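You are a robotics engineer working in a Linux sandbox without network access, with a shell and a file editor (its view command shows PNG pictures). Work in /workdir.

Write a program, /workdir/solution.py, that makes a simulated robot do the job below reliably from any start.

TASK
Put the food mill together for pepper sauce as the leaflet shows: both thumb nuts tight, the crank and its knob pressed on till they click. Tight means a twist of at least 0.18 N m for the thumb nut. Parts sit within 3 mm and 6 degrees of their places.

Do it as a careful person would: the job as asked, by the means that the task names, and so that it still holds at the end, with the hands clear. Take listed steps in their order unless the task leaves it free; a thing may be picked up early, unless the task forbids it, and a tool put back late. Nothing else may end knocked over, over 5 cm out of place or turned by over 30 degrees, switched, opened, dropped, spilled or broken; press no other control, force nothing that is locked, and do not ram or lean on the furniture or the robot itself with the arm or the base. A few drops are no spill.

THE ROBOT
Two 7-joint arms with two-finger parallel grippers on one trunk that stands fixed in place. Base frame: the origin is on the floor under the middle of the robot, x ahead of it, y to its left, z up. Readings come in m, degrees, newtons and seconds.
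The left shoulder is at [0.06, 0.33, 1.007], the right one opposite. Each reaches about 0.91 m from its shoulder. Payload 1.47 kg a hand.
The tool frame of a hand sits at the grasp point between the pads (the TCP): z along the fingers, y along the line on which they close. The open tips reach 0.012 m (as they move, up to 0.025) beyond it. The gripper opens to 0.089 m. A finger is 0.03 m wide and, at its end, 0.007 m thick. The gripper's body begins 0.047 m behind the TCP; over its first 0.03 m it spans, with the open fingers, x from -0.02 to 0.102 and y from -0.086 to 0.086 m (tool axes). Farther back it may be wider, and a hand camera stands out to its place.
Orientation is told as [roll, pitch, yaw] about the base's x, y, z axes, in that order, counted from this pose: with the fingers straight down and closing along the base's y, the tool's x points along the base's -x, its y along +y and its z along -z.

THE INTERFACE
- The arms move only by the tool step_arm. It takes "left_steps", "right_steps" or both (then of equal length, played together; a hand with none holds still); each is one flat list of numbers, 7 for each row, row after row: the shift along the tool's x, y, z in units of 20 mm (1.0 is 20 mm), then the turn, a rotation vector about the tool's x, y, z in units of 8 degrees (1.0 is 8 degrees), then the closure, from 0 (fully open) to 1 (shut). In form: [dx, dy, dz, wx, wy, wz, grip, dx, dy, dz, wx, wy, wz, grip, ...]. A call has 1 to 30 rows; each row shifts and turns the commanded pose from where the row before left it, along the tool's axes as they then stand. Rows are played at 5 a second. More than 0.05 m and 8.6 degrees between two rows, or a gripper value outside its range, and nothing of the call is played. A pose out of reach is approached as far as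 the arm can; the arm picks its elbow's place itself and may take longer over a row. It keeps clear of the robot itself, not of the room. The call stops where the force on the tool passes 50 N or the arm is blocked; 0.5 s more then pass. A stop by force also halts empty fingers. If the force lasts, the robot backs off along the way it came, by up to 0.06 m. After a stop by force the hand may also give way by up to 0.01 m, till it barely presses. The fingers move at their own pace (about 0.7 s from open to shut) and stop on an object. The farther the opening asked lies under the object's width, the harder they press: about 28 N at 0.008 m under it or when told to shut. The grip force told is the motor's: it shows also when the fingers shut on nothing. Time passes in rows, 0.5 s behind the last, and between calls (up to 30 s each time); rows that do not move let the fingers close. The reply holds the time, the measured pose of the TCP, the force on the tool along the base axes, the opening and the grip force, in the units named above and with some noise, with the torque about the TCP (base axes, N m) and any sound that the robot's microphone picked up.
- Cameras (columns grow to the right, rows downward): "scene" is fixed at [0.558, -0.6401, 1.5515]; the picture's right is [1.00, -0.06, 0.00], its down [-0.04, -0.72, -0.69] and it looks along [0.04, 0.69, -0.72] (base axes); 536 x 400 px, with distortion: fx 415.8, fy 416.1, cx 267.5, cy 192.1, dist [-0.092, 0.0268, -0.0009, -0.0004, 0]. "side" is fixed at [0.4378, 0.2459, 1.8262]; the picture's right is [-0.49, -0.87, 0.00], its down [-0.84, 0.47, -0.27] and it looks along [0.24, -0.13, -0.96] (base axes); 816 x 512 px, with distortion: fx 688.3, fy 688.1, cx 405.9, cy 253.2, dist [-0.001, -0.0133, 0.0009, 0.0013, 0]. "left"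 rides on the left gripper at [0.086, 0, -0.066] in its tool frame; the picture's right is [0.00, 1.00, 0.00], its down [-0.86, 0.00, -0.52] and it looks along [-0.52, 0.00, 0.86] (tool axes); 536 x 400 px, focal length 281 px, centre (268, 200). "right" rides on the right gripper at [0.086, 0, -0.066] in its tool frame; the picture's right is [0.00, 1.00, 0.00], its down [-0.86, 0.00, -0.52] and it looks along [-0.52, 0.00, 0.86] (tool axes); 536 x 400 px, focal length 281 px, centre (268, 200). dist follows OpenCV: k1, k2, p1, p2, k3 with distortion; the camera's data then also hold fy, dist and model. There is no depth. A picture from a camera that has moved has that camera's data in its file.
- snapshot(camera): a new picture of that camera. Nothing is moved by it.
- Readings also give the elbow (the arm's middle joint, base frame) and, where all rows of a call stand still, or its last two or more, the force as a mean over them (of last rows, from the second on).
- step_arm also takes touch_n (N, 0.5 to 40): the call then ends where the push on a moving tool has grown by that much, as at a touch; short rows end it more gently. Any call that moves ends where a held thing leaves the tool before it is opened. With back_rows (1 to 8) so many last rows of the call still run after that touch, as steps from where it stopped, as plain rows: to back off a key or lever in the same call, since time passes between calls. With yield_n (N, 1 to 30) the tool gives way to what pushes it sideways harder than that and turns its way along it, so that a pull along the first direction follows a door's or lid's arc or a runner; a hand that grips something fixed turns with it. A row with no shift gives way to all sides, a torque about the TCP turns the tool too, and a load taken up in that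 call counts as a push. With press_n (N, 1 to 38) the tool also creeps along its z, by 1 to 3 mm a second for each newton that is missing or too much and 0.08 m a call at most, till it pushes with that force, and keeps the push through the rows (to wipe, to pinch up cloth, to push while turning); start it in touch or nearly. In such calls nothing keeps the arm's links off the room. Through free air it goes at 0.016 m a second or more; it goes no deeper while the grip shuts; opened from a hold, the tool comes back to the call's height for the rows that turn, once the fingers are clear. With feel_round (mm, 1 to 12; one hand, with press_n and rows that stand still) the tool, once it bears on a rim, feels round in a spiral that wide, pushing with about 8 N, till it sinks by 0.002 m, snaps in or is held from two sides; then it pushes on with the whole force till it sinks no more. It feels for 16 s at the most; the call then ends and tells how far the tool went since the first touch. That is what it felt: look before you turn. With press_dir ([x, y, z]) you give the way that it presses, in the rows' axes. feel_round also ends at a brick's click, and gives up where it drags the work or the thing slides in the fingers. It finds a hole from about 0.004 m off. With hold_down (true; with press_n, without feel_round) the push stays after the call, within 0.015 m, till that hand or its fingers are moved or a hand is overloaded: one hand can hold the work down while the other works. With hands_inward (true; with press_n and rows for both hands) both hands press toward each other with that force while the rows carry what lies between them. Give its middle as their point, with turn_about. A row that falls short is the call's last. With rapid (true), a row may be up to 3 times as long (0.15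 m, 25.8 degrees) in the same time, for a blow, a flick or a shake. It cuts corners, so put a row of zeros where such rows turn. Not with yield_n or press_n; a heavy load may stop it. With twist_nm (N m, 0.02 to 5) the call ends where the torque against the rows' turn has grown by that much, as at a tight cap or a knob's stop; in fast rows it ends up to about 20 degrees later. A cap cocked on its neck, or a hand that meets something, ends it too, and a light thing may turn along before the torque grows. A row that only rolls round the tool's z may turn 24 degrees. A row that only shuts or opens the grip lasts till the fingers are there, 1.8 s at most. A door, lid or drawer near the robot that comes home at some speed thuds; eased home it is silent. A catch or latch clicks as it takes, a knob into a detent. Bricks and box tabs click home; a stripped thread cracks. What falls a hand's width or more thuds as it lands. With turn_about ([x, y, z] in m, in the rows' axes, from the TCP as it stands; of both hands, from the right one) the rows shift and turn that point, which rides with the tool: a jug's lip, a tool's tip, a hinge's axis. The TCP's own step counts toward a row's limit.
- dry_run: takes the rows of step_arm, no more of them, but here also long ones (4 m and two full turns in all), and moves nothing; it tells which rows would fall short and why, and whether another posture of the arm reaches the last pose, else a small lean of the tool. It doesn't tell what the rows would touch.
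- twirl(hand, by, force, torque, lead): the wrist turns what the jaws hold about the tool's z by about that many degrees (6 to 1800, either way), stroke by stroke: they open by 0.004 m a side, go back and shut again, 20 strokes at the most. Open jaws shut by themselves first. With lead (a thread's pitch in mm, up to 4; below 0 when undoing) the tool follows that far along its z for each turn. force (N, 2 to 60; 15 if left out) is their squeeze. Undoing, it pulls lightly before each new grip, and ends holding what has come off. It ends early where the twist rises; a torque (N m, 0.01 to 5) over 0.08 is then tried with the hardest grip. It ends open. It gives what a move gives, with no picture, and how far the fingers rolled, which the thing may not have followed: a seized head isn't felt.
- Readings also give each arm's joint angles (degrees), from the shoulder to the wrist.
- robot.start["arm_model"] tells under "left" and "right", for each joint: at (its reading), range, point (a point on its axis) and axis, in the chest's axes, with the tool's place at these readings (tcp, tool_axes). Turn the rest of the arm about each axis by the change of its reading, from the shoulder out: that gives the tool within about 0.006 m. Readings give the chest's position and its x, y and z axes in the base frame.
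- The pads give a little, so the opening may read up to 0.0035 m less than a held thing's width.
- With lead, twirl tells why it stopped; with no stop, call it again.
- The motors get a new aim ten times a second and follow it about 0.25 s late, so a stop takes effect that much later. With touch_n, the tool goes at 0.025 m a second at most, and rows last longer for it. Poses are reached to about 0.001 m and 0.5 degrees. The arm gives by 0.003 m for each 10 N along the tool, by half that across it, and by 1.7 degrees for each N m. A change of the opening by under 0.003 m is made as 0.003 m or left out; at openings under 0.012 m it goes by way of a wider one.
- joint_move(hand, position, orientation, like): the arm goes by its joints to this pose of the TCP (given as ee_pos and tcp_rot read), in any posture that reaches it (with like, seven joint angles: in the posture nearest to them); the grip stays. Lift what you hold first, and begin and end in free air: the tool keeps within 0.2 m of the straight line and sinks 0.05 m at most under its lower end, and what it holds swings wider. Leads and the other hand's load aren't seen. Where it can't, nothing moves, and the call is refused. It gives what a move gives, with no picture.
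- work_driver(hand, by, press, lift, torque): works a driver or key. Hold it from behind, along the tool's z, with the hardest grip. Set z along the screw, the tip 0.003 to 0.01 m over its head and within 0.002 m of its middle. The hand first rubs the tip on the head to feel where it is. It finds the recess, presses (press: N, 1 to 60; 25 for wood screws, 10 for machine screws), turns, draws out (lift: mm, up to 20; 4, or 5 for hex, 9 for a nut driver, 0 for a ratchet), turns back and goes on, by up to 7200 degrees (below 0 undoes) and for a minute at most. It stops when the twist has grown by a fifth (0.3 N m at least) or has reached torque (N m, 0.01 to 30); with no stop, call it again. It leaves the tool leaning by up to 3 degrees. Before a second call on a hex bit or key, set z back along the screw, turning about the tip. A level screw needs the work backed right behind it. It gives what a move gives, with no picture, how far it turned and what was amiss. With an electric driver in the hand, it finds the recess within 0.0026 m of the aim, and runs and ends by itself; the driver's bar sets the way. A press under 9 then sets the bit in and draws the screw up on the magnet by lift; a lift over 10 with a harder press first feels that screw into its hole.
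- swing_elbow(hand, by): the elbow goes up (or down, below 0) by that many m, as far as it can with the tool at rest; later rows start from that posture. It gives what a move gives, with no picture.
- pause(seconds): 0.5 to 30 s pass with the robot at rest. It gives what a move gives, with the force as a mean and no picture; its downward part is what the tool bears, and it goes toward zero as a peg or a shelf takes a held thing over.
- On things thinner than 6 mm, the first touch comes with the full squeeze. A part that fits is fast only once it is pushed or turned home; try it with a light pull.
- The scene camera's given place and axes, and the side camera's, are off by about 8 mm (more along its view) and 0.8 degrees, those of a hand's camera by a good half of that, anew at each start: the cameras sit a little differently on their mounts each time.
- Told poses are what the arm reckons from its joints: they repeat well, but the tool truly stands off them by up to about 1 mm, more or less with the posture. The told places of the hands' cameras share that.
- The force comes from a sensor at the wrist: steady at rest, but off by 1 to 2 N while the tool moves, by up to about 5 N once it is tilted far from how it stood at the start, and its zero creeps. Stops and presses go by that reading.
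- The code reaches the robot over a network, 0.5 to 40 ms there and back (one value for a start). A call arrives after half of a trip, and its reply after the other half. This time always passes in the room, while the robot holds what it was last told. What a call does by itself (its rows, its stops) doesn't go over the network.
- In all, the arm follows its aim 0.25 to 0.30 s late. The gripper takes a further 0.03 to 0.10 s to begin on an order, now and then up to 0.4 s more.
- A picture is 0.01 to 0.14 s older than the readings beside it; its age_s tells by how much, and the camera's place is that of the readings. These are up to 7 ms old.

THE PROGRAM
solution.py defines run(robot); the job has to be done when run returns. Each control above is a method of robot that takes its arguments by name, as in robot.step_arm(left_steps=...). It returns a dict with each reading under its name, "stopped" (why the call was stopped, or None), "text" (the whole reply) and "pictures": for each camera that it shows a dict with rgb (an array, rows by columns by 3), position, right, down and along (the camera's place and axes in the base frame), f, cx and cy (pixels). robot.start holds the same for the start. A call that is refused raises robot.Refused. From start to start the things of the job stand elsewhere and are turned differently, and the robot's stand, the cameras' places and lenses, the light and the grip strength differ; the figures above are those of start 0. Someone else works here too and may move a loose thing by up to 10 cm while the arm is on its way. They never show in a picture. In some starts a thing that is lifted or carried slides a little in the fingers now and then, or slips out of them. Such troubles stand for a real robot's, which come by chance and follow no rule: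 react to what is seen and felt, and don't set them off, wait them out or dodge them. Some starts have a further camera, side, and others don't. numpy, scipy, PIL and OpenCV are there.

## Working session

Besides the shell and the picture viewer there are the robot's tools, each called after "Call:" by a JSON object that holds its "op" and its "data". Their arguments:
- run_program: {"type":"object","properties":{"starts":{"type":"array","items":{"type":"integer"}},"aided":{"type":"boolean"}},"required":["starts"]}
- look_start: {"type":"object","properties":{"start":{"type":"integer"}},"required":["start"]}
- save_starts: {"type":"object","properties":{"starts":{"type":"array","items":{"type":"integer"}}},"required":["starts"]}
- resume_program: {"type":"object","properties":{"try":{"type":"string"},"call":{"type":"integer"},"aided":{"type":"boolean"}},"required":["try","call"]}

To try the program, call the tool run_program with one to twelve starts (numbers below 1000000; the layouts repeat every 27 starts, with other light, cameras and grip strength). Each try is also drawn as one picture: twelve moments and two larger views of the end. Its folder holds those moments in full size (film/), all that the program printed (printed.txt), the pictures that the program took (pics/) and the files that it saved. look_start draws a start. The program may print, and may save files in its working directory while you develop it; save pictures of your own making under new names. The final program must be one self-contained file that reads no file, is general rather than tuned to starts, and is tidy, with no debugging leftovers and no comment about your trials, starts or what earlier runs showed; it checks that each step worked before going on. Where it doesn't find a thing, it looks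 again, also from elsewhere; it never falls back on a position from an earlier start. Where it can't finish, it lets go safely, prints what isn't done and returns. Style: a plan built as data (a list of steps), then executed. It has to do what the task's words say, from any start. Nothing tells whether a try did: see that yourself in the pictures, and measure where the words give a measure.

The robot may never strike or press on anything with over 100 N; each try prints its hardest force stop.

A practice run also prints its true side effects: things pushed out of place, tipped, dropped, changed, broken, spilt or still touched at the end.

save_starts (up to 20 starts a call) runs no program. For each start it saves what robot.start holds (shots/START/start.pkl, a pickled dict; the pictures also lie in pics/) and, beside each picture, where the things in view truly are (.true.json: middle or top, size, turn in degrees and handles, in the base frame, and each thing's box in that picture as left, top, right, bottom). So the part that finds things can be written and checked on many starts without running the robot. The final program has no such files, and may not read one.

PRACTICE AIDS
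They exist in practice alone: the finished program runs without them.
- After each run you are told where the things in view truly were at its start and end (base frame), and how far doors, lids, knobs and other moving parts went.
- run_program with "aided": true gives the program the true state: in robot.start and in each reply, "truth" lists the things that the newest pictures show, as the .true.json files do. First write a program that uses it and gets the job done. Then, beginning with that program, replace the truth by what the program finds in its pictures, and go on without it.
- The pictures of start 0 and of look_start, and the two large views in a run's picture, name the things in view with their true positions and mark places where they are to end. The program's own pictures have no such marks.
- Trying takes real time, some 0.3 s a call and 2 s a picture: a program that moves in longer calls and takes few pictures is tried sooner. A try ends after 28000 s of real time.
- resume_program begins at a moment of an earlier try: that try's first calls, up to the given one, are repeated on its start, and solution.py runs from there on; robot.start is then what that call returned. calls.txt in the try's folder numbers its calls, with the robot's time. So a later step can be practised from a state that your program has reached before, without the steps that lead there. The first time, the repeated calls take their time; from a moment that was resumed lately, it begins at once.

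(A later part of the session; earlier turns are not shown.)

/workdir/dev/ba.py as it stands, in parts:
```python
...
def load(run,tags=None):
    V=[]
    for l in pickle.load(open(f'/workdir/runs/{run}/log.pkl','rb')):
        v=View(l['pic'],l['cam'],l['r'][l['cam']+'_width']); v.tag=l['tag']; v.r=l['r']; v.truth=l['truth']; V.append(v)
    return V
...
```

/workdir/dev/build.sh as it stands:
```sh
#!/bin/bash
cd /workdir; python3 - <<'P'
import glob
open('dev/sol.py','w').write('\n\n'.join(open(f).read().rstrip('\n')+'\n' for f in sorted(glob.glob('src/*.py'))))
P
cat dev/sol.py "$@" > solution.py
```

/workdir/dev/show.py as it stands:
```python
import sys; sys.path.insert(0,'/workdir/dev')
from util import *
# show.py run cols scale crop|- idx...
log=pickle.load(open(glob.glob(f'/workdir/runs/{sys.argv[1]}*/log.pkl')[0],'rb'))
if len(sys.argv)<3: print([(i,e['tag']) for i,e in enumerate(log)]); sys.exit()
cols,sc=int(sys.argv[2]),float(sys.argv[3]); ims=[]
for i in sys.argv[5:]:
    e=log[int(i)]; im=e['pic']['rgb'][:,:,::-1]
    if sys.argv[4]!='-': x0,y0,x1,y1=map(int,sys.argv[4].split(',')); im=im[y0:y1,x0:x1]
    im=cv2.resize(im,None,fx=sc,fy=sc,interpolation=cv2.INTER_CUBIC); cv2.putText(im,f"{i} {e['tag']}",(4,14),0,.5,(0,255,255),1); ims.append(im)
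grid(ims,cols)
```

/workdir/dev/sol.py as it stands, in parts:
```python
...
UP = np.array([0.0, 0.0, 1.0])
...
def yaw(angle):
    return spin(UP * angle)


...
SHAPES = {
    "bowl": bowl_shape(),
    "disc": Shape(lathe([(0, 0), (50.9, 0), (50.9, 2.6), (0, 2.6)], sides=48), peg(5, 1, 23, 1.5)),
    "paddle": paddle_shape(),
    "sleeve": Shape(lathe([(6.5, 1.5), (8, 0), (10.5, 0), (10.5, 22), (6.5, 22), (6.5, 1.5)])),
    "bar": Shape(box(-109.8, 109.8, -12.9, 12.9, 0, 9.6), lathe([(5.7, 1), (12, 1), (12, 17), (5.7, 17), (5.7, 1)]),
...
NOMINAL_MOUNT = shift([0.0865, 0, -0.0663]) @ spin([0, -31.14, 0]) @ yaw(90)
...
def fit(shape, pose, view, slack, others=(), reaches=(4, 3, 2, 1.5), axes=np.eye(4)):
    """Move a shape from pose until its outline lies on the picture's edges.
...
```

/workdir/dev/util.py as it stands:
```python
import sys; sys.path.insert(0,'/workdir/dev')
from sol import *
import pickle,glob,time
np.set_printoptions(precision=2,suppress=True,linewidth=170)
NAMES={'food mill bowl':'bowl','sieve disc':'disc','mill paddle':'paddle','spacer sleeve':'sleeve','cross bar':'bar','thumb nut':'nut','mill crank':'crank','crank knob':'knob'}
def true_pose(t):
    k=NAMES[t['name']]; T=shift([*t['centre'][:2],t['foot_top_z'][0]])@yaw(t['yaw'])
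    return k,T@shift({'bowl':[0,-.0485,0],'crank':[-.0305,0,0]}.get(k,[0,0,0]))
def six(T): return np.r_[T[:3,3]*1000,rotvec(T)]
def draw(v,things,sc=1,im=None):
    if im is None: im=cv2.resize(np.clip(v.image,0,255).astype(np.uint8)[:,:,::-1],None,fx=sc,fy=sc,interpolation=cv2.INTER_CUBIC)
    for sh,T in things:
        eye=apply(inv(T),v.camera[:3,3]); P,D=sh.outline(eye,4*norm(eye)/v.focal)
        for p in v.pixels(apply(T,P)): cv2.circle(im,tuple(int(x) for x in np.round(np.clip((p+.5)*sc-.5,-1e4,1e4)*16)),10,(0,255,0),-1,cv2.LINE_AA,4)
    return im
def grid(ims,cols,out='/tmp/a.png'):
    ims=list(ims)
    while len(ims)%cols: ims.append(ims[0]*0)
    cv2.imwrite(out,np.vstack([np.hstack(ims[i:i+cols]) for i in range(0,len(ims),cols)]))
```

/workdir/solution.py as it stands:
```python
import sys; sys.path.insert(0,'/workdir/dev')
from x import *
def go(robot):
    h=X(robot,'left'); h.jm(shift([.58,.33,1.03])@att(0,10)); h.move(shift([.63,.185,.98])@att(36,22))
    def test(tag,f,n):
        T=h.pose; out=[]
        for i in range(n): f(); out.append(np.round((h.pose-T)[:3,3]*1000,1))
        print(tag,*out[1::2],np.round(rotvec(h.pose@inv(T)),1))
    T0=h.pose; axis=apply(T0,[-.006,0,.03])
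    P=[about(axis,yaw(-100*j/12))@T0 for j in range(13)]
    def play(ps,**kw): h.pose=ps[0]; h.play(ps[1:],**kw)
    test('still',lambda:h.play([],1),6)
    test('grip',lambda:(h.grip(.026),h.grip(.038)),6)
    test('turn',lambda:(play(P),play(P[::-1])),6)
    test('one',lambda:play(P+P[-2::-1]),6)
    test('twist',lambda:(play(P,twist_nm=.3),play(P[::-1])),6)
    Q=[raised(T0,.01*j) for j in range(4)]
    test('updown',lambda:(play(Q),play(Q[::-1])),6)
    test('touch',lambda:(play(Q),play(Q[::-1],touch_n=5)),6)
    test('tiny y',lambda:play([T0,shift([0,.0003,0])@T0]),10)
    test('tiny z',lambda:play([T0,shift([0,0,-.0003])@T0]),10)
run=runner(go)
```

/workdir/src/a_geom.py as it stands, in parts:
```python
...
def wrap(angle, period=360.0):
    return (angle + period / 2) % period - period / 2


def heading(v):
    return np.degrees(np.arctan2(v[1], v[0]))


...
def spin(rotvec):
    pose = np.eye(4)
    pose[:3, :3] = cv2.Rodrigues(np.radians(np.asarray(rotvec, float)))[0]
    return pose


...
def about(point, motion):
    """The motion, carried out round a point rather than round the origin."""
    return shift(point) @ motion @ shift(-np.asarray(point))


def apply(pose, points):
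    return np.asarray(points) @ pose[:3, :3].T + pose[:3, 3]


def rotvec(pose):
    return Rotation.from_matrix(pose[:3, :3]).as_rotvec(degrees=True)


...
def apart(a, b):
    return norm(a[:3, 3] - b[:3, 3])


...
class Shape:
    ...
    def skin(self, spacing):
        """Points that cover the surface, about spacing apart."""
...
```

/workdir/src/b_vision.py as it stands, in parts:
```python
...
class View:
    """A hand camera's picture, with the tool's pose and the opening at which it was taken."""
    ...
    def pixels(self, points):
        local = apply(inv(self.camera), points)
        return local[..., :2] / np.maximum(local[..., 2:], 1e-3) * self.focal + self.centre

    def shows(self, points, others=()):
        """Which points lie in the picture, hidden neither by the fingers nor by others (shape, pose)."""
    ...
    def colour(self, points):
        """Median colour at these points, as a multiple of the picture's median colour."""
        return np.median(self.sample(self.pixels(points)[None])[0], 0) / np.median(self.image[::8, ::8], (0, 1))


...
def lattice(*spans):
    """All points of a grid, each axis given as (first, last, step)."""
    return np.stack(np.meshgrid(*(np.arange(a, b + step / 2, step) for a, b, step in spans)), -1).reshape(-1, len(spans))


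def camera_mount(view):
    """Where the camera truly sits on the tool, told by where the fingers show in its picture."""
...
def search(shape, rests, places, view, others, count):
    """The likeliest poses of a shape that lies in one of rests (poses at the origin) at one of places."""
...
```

```bash
cd /workdir
cat > dev/t2.py <<'E'
from util import *
import multiprocessing as mp
YAWS=dict(bowl=range(0,360,10),bar=range(0,180,4),disc=[0],paddle=range(0,120,10),nut=[0],knob=[0],sleeve=[0],crank=range(0,360,8))
def one(f):
    log=pickle.load(open(f,'rb')); mounts={}; out=[]
    for e in log:
        if e['tag']=='far': mounts[e['cam']]=camera_mount(View(e['pic'],e['r'][e['cam']+'_width'],NOMINAL_MOUNT)).pose
    truth={}
    for e in log:
        for t in e['truth']:
            if t['name'] in NAMES: k,T=true_pose(t); truth[(k,round(T[0,3],2),round(T[1,3],2))]=(k,T)
    for n,e in enumerate(log):
        if e['tag']=='far2': continue
        v=View(e['pic'],e['r'][e['cam']+'_width'],mounts[e['cam']]); others=[(v.cover,v.tool)]
        places=lattice((.5,.92,.004),(-.45,.53,.004),(.74,.74,1)); places=places[v.shows(places)]
        for kind,ys in YAWS.items():
            t=time.time(); sh=SHAPES[kind]
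            for c in search(sh,[yaw(a) for a in ys],places,v,others,6):
                m=fit(sh,c,v,(8,8,.5,0,0,8*(len(ys)>1)),others,reaches=(5,4,3,2,1.5))
                d=min(apart(m.pose,T)+(len(ys)>1)*abs(wrap(heading(m.pose[:3,0])-heading(T[:3,0]),ys.stop if len(ys)>1 else 1))/1000 for k,T in truth.values() if k==kind)
                pts=apply(m.pose,sh.skin(.004)); pts=pts[v.shows(pts,others)]
                out.append((f[-10:-8],n,kind,d*1000,m.quality,m.shown,v.colour(pts[:5000]) if len(pts) else np.zeros(3),m.pose,time.time()-t))
            others+=[(sh,T) for k,T in truth.values() if k==kind]
    return out
if __name__=='__main__':
    res=sum(mp.Pool(2).map(one,sorted(glob.glob('/workdir/runs/007*/log.pkl'))),[]); pickle.dump(res,open('/tmp/t2.pkl','wb'))
    for kind in YAWS:
        R=[r for r in res if r[2]==kind and r[5]>.6]; T=[r for r in R if r[3]<7]; F=[r for r in R if r[3]>=7]
        print(kind,'true',len(T),'starts',len({r[0] for r in T}),'q',np.percentile([r[4] for r in T],[0,10,50]),'err',np.percentile([r[3] for r in T],[50,90]),'false q',np.sort([r[4] for r in F])[-6:],'t',np.mean([r[8] for r in R]).round(2))
        C=np.array([r[6] for r in T]); print('    col',(C/C.mean(1,keepdims=True)).min(0),(C/C.mean(1,keepdims=True)).max(0),np.percentile(C.mean(1),[0,50,100]))
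E
bash dev/build.sh; cd dev; time OMP_NUM_THREADS=1 python3 t2.py
```

```text
bowl true 24 starts 12 q [0.39 0.57 0.76] err [1.84 5.2 ] false q [0.76 0.79 0.8  0.8  0.82 0.85] t 1.25
    col [0.88 0.96 1.02] [0.98 1.   1.14] [0.65 0.81 1.28]
bar true 61 starts 12 q [0.44 0.62 0.87] err [1.66 6.58] false q [0.72 0.72 0.72 0.72 0.77 0.78] t 1.12
    col [0.84 0.94 1.02] [1.   0.98 1.2 ] [0.33 0.43 0.61]
disc true 28 starts 12 q [0.36 0.63 0.82] err [1.33 2.96] false q [0.49 0.64 0.64 0.67 0.67 0.69] t 0.11
    col [0.89 0.97 0.98] [1.01 1.01 1.15] [0.73 1.03 1.43]
paddle true 38 starts 12 q [0.43 0.61 0.75] err [1.3  2.85] false q [0.59 0.59 0.59 0.61 0.61 0.65] t 0.42
    col [0.89 0.97 1.01] [0.99 1.   1.13] [0.7  0.8  1.22]
nut true 69 starts 12 q [0.39 0.85 0.96] err [1.48 2.71] false q [0.72 0.72 0.73 0.74 0.74 0.74] t 0.1
    col [1.07 1.09 0.37] [1.48 1.2  0.83] [0.31 0.62 1.62]
knob true 36 starts 12 q [0.33 0.69 0.87] err [1.31 2.2 ] false q [0.65 0.65 0.66 0.69 0.75 0.78] t 0.1
    col [1.37 0.67 0.57] [1.76 0.81 0.82] [0.56 0.7  0.87]
sleeve true 32 starts 12 q [0.72 0.82 0.93] err [1.1  2.22] false q [0.73 0.73 0.73 0.74 0.75 0.75] t 0.1
    col [0.5  0.84 1.44] [0.69 0.92 1.64] [0.51 0.72 0.87]
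crank true 45 starts 12 q [0.51 0.63 0.75] err [2.3  3.33] false q [0.5  0.5  0.51 0.53 0.54 0.55] t 1.3
    col [0.86 0.96 1.  ] [1.01 1.   1.16] [0.7  0.92 1.53]
real	2m25.533s
user	4m45.555s
sys	0m1.450s
```

```bash
cd /workdir/dev; cat > /tmp/q.py <<'E'
import sys; sys.path.insert(0,'/workdir/dev')
from util import *
res=pickle.load(open('/tmp/t2.pkl','rb'))
for kind in('bowl','bar','disc','paddle','crank'):
    print(kind)
    for s in sorted({r[0] for r in res}):
        R=[r for r in res if r[0]==s and r[2]==kind and r[5]>.6]; T=max((r for r in R if r[3]<7),key=lambda r:r[4]); F=max((r for r in R if r[3]>=7),key=lambda r:r[4])
        print(f" {s}: v{T[1]} {T[4]:.2f}/{T[5]:.1f} e{T[3]:.0f} | v{F[1]} {F[4]:.2f}/{F[5]:.1f} d{apart(F[7],T[7])*1000:.0f} a{wrap(heading(F[7][:3,0])-heading(T[7][:3,0])):.0f}",end='\n' if int(s)%3==0 else '')
E
python3 /tmp/q.py; cd ..; python3 dev/show.py 007_start31 3 1 - 0 1 6 3 4 5
```

```text
bowl
 28: v6 0.88/1.0 e2 | v6 0.80/1.0 d0 a180 29: v6 0.87/1.0 e1 | v6 0.79/1.0 d0 a-180 30: v6 0.87/1.0 e2 | v6 0.72/1.0 d0 a-172
 31: v6 0.86/1.0 e1 | v6 0.82/0.9 d0 a180 32: v0 0.56/0.7 e6 | v6 0.74/1.0 d1 a-169 33: v6 0.88/1.0 e2 | v6 0.85/0.9 d0 a180
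 34: v6 0.76/1.0 e2 | v6 0.68/1.0 d0 a-180 35: v0 0.76/0.7 e2 | v0 0.72/0.6 d0 a-90 36: v6 0.80/1.0 e4 | v6 0.71/1.0 d0 a180
 37: v0 0.59/0.6 e5 | v6 0.70/0.9 d2 a91 38: v6 0.81/0.9 e2 | v6 0.76/0.9 d0 a180 39: v6 0.86/1.0 e2 | v6 0.80/1.0 d0 a180
bar
 28: v3 0.94/1.0 e0 | v3 0.72/1.0 d7 a-0 29: v3 0.88/1.0 e2 | v3 0.66/1.0 d7 a-0 30: v3 0.92/1.0 e2 | v3 0.69/1.0 d7 a0
 31: v3 0.93/1.0 e1 | v4 0.70/1.0 d9 a-0 32: v3 0.93/1.0 e2 | v3 0.71/1.0 d8 a180 33: v3 0.94/1.0 e1 | v4 0.72/1.0 d7 a-0
 34: v4 0.94/1.0 e1 | v4 0.72/1.0 d7 a0 35: v6 0.89/0.9 e1 | v6 0.69/0.9 d8 a0 36: v3 0.93/1.0 e2 | v3 0.70/1.0 d7 a-0
 37: v3 0.95/1.0 e2 | v3 0.78/1.0 d7 a-0 38: v3 0.94/1.0 e1 | v4 0.68/1.0 d7 a-0 39: v3 0.94/1.0 e2 | v3 0.70/1.0 d7 a0
disc
 28: v6 0.93/0.6 e1 | v6 0.43/1.0 d189 a0 29: v1 0.74/1.0 e2 | v0 0.40/1.0 d178 a0 30: v1 0.89/1.0 e1 | v6 0.64/0.7 d237 a0
 31: v0 0.83/1.0 e1 | v0 0.41/0.8 d242 a0 32: v1 0.82/1.0 e1 | v6 0.49/0.8 d215 a0 33: v1 0.86/1.0 e1 | v0 0.38/1.0 d14 a0
 34: v0 0.77/1.0 e1 | v6 0.42/0.9 d181 a0 35: v0 0.87/1.0 e1 | v6 0.67/0.8 d208 a0 36: v1 0.74/1.0 e3 | v6 0.69/0.8 d205 a0
 37: v1 0.94/1.0 e3 | v6 0.64/0.8 d207 a0 38: v0 0.83/1.0 e0 | v6 0.67/1.0 d238 a0 39: v1 0.70/1.0 e1 | v0 0.36/1.0 d16 a0
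paddle
 28: v1 0.88/1.0 e1 | v1 0.65/1.0 d0 a35 29: v0 0.85/1.0 e3 | v0 0.59/1.0 d1 a-25 30: v0 0.79/1.0 e1 | v0 0.56/1.0 d1 a-25
 31: v0 0.81/0.7 e1 | v6 0.47/1.0 d3 a88 32: v0 0.76/1.0 e1 | v6 0.48/1.0 d0 a16 33: v6 0.82/1.0 e1 | v1 0.54/1.0 d1 a27
 34: v0 0.78/1.0 e1 | v0 0.52/1.0 d1 a90 35: v1 0.63/1.0 e1 | v6 0.38/1.0 d2 a31 36: v1 0.80/1.0 e2 | v0 0.59/1.0 d3 a-27
 37: v1 0.87/1.0 e2 | v1 0.61/1.0 d1 a-35 38: v0 0.69/1.0 e1 | v1 0.51/1.0 d1 a-35 39: v6 0.73/1.0 e2 | v6 0.51/1.0 d0 a18
crank
 28: v3 0.82/1.0 e1 | v6 0.46/1.0 d2 a-99 29: v6 0.70/1.0 e2 | v0 0.47/0.9 d522 a33 30: v4 0.82/1.0 e3 | v4 0.55/0.8 d0 a-96
 31: v4 0.79/1.0 e2 | v6 0.48/1.0 d15 a3 32: v4 0.80/1.0 e3 | v3 0.47/1.0 d16 a10 33: v4 0.85/1.0 e2 | v3 0.45/1.0 d71 a179
 34: v4 0.82/1.0 e1 | v3 0.53/1.0 d60 a-173 35: v4 0.69/1.0 e3 | v4 0.42/1.0 d56 a-178 36: v4 0.78/1.0 e2 | v3 0.46/1.0 d1 a95
 37: v4 0.82/1.0 e2 | v3 0.51/0.9 d1 a92 38: v4 0.88/1.0 e2 | v4 0.49/1.0 d70 a-179 39: v3 0.75/1.0 e2 | v4 0.41/1.0 d80 a179
```

View /tmp/a.png

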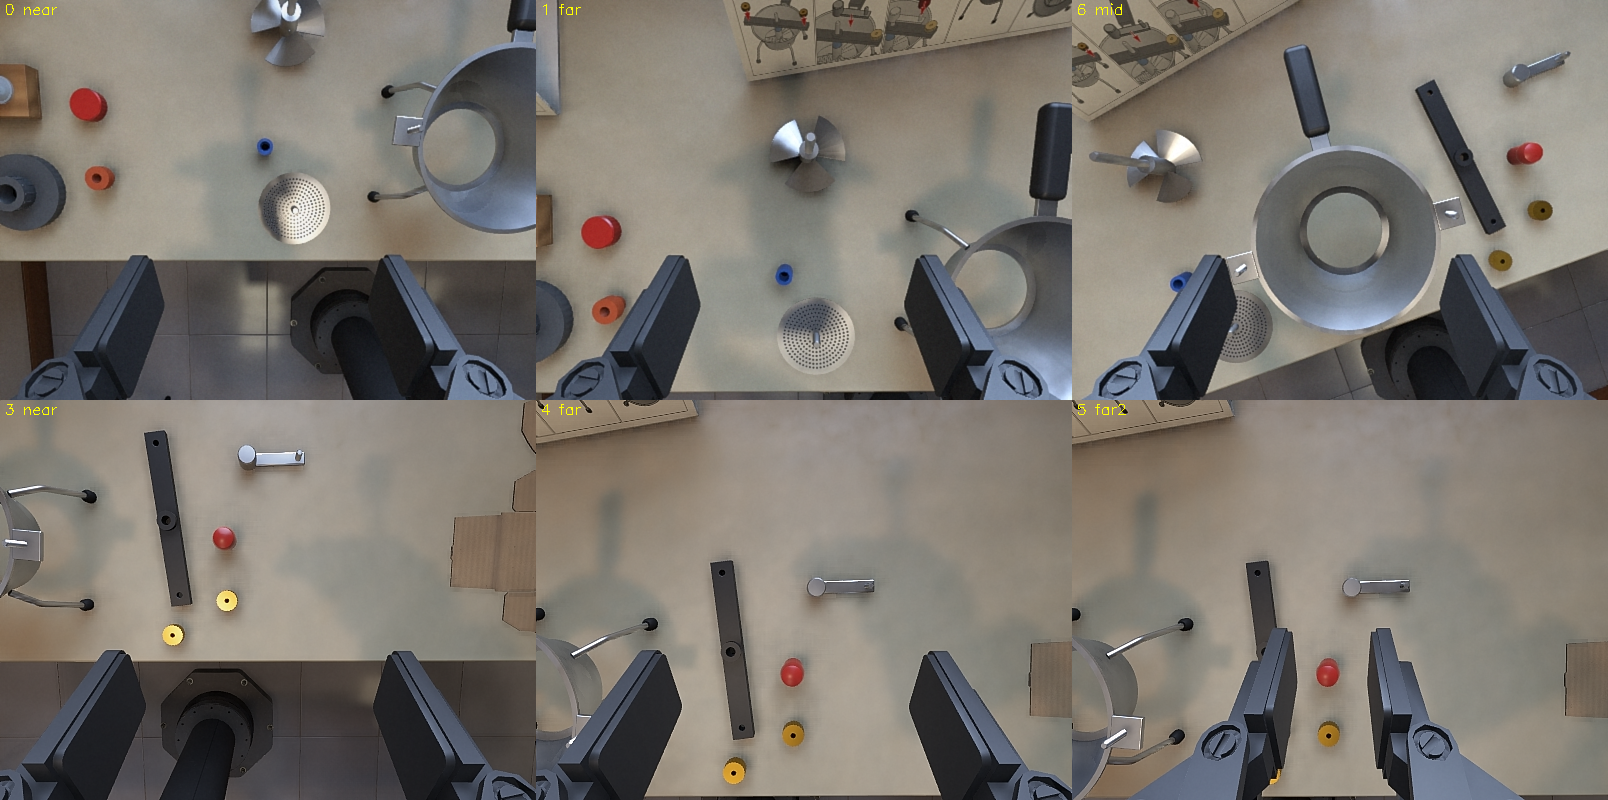

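```bash
cd /workdir/dev; cat > t3.py <<'E'
from util import *
import multiprocessing as mp
from scipy.optimize import least_squares
def one(f):
    log=pickle.load(open(f,'rb')); out=[]; truth={}
    for e in log:
        for t in e['truth']:
            if t['name'] in NAMES: k,T=true_pose(t); truth[(k,round(T[0,3],2),round(T[1,3],2))]=(k,T)
    for cam in('left','right'):
        E=[e for e in log if e['cam']==cam]
        m=[camera_mount(View(e['pic'],e['r'][cam+'_width'],NOMINAL_MOUNT)).pose for e in E if e['tag'] in('far','far2')]
        obs=[]; tilt=None
        for e in E:
            v=View(e['pic'],e['r'][cam+'_width'],m[0])
            for k,T in truth.values():
                others=[(v.cover,v.tool)]+[(SHAPES[k2],T2) for k2,T2 in truth.values() if T2 is not T and k2 in('bowl','paddle')]
                if k=='bowl':
                    if e['tag']=='mid': r=fit(SHAPES[k],T,v,(5,5,5,2,2,3),others,reaches=(5,4,3,2,1.5,1.5)); tilt=np.r_[(r.pose-T)[:3,3]*1000,rotvec(r.pose@inv(T)),r.quality]
                    continue
                r=fit(SHAPES[k],T,v,(5,5,0,0,0,3*(k in('bar','crank','paddle'))),others,reaches=(4,3,2,1.5,1.5))
                if r.shown>.9 and r.quality>.65: obs.append((v,T[:3,3]+UP*.008,v.pixels(r.pose[:3,3]+UP*.008),k,(r.pose-T)[:2,3]*1000,e['tag']))
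        piv=np.array([0,0,-.005])
        def M(x): return about(piv,spin(NOMINAL_MOUNT[:3,:3]@x))@m[0]
        def res(x):
            o=[]
            for v,p,uv,*_ in obs: v.camera=v.tool@M(x); o.append(v.pixels(p)-uv)
            return np.ravel(o)
        s=least_squares(res,np.zeros(3),loss='soft_l1',f_scale=.5)
        print(f[-10:-8],cam[0],len(obs),'mean',np.mean([o[4] for o in obs],0),'rot',s.x,'rms',res(np.zeros(3)).std().round(2),s.fun.std().round(2),'' if tilt is None else tilt)
        out.append((f,cam,M(s.x),s.x,[(o[3],o[5],r) for o,r in zip(obs,s.fun.reshape(-1,2))]))
    return out
if __name__=='__main__':
    res=sum(mp.Pool(2).map(one,sorted(glob.glob('/workdir/runs/007*/log.pkl'))),[]); pickle.dump(res,open('/workdir/dev/mounts007.pkl','wb'))
    for cam in('left','right'): X=np.array([r[3] for r in res if r[1]==cam]); print(cam,X.mean(0),X.std(0))
    for k in SHAPES:
        X=np.array([o[2] for r in res for o in r[4] if o[0]==k])
        if len(X): print(k,X.mean(0),X.std(0))
E
time OMP_NUM_THREADS=1 python3 t3.py
```

```text
28 l 13 mean [0.31 0.88] rot [-0.04  0.17 -0.1 ] rms 0.51 0.33 [-0.55  0.39 -1.67  0.11 -0.04  0.47  0.89]
28 r 11 mean [0.4  0.14] rot [-0.07  0.01  0.02] rms 0.39 0.38 
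29 l 12 mean [1.15 1.18] rot [-0.19  0.2   0.09] rms 0.34 0.27 [-0.12  0.88 -1.26 -0.01  0.09  0.01  0.86]
29 r 9 mean [ 2.03 -1.04] rot [-0.44 -0.24  0.27] rms 1.3 0.44 
34 l 11 mean [ 0.36 -0.01] rot [-0.08  0.02 -0.09] rms 0.48 0.43 [ 0.38 -0.03 -1.87  0.04 -0.33 -0.12  0.77]
34 r 11 mean [-0.63 -0.91] rot [ 0.14 -0.15 -0.15] rms 0.45 0.37 
35 l 7 mean [ 0.37 -0.86] rot [-0.13 -0.14 -0.16] rms 0.65 0.3 [-1.16 -1.12 -1.41 -0.16  0.11 -0.46  0.77]
35 r 11 mean [ 0.33 -0.91] rot [-0.08 -0.2   0.13] rms 0.61 0.33 
38 l 14 mean [0.18 0.72] rot [-0.02  0.13 -0.07] rms 0.46 0.35 [-0.88 -0.18 -1.46  0.04  0.06  0.47  0.83]
38 r 12 mean [ 0.74 -0.99] rot [-0.17 -0.22  0.18] rms 0.74 0.23 
39 l 9 mean [ 1.01 -0.63] rot [-0.23 -0.05 -0.11] rms 0.7 0.2 [-0.07 -0.99 -1.33 -0.03 -0.11  0.38  0.86]
39 r 11 mean [ 1.47 -0.45] rot [-0.3  -0.14  0.17] rms 0.87 0.41 
left [-0.12  0.04 -0.04] [0.1  0.14 0.13]
right [-0.11 -0.14  0.08] [0.19 0.13 0.11]
disc [-0.03  0.35] [0.25 0.47]
paddle [-0.27 -0.01] [0.55 0.35]
sleeve [-0.25  0.05] [0.56 0.32]
bar [-0.    0.02] [0.26 0.29]
nut [0.11 0.04] [0.38 0.32]
crank [ 0.13 -0.13] [0.42 0.48]
knob [ 0.06 -0.07] [0.34 0.31]
real	0m10.189s
user	0m17.156s
sys	0m1.468s
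```

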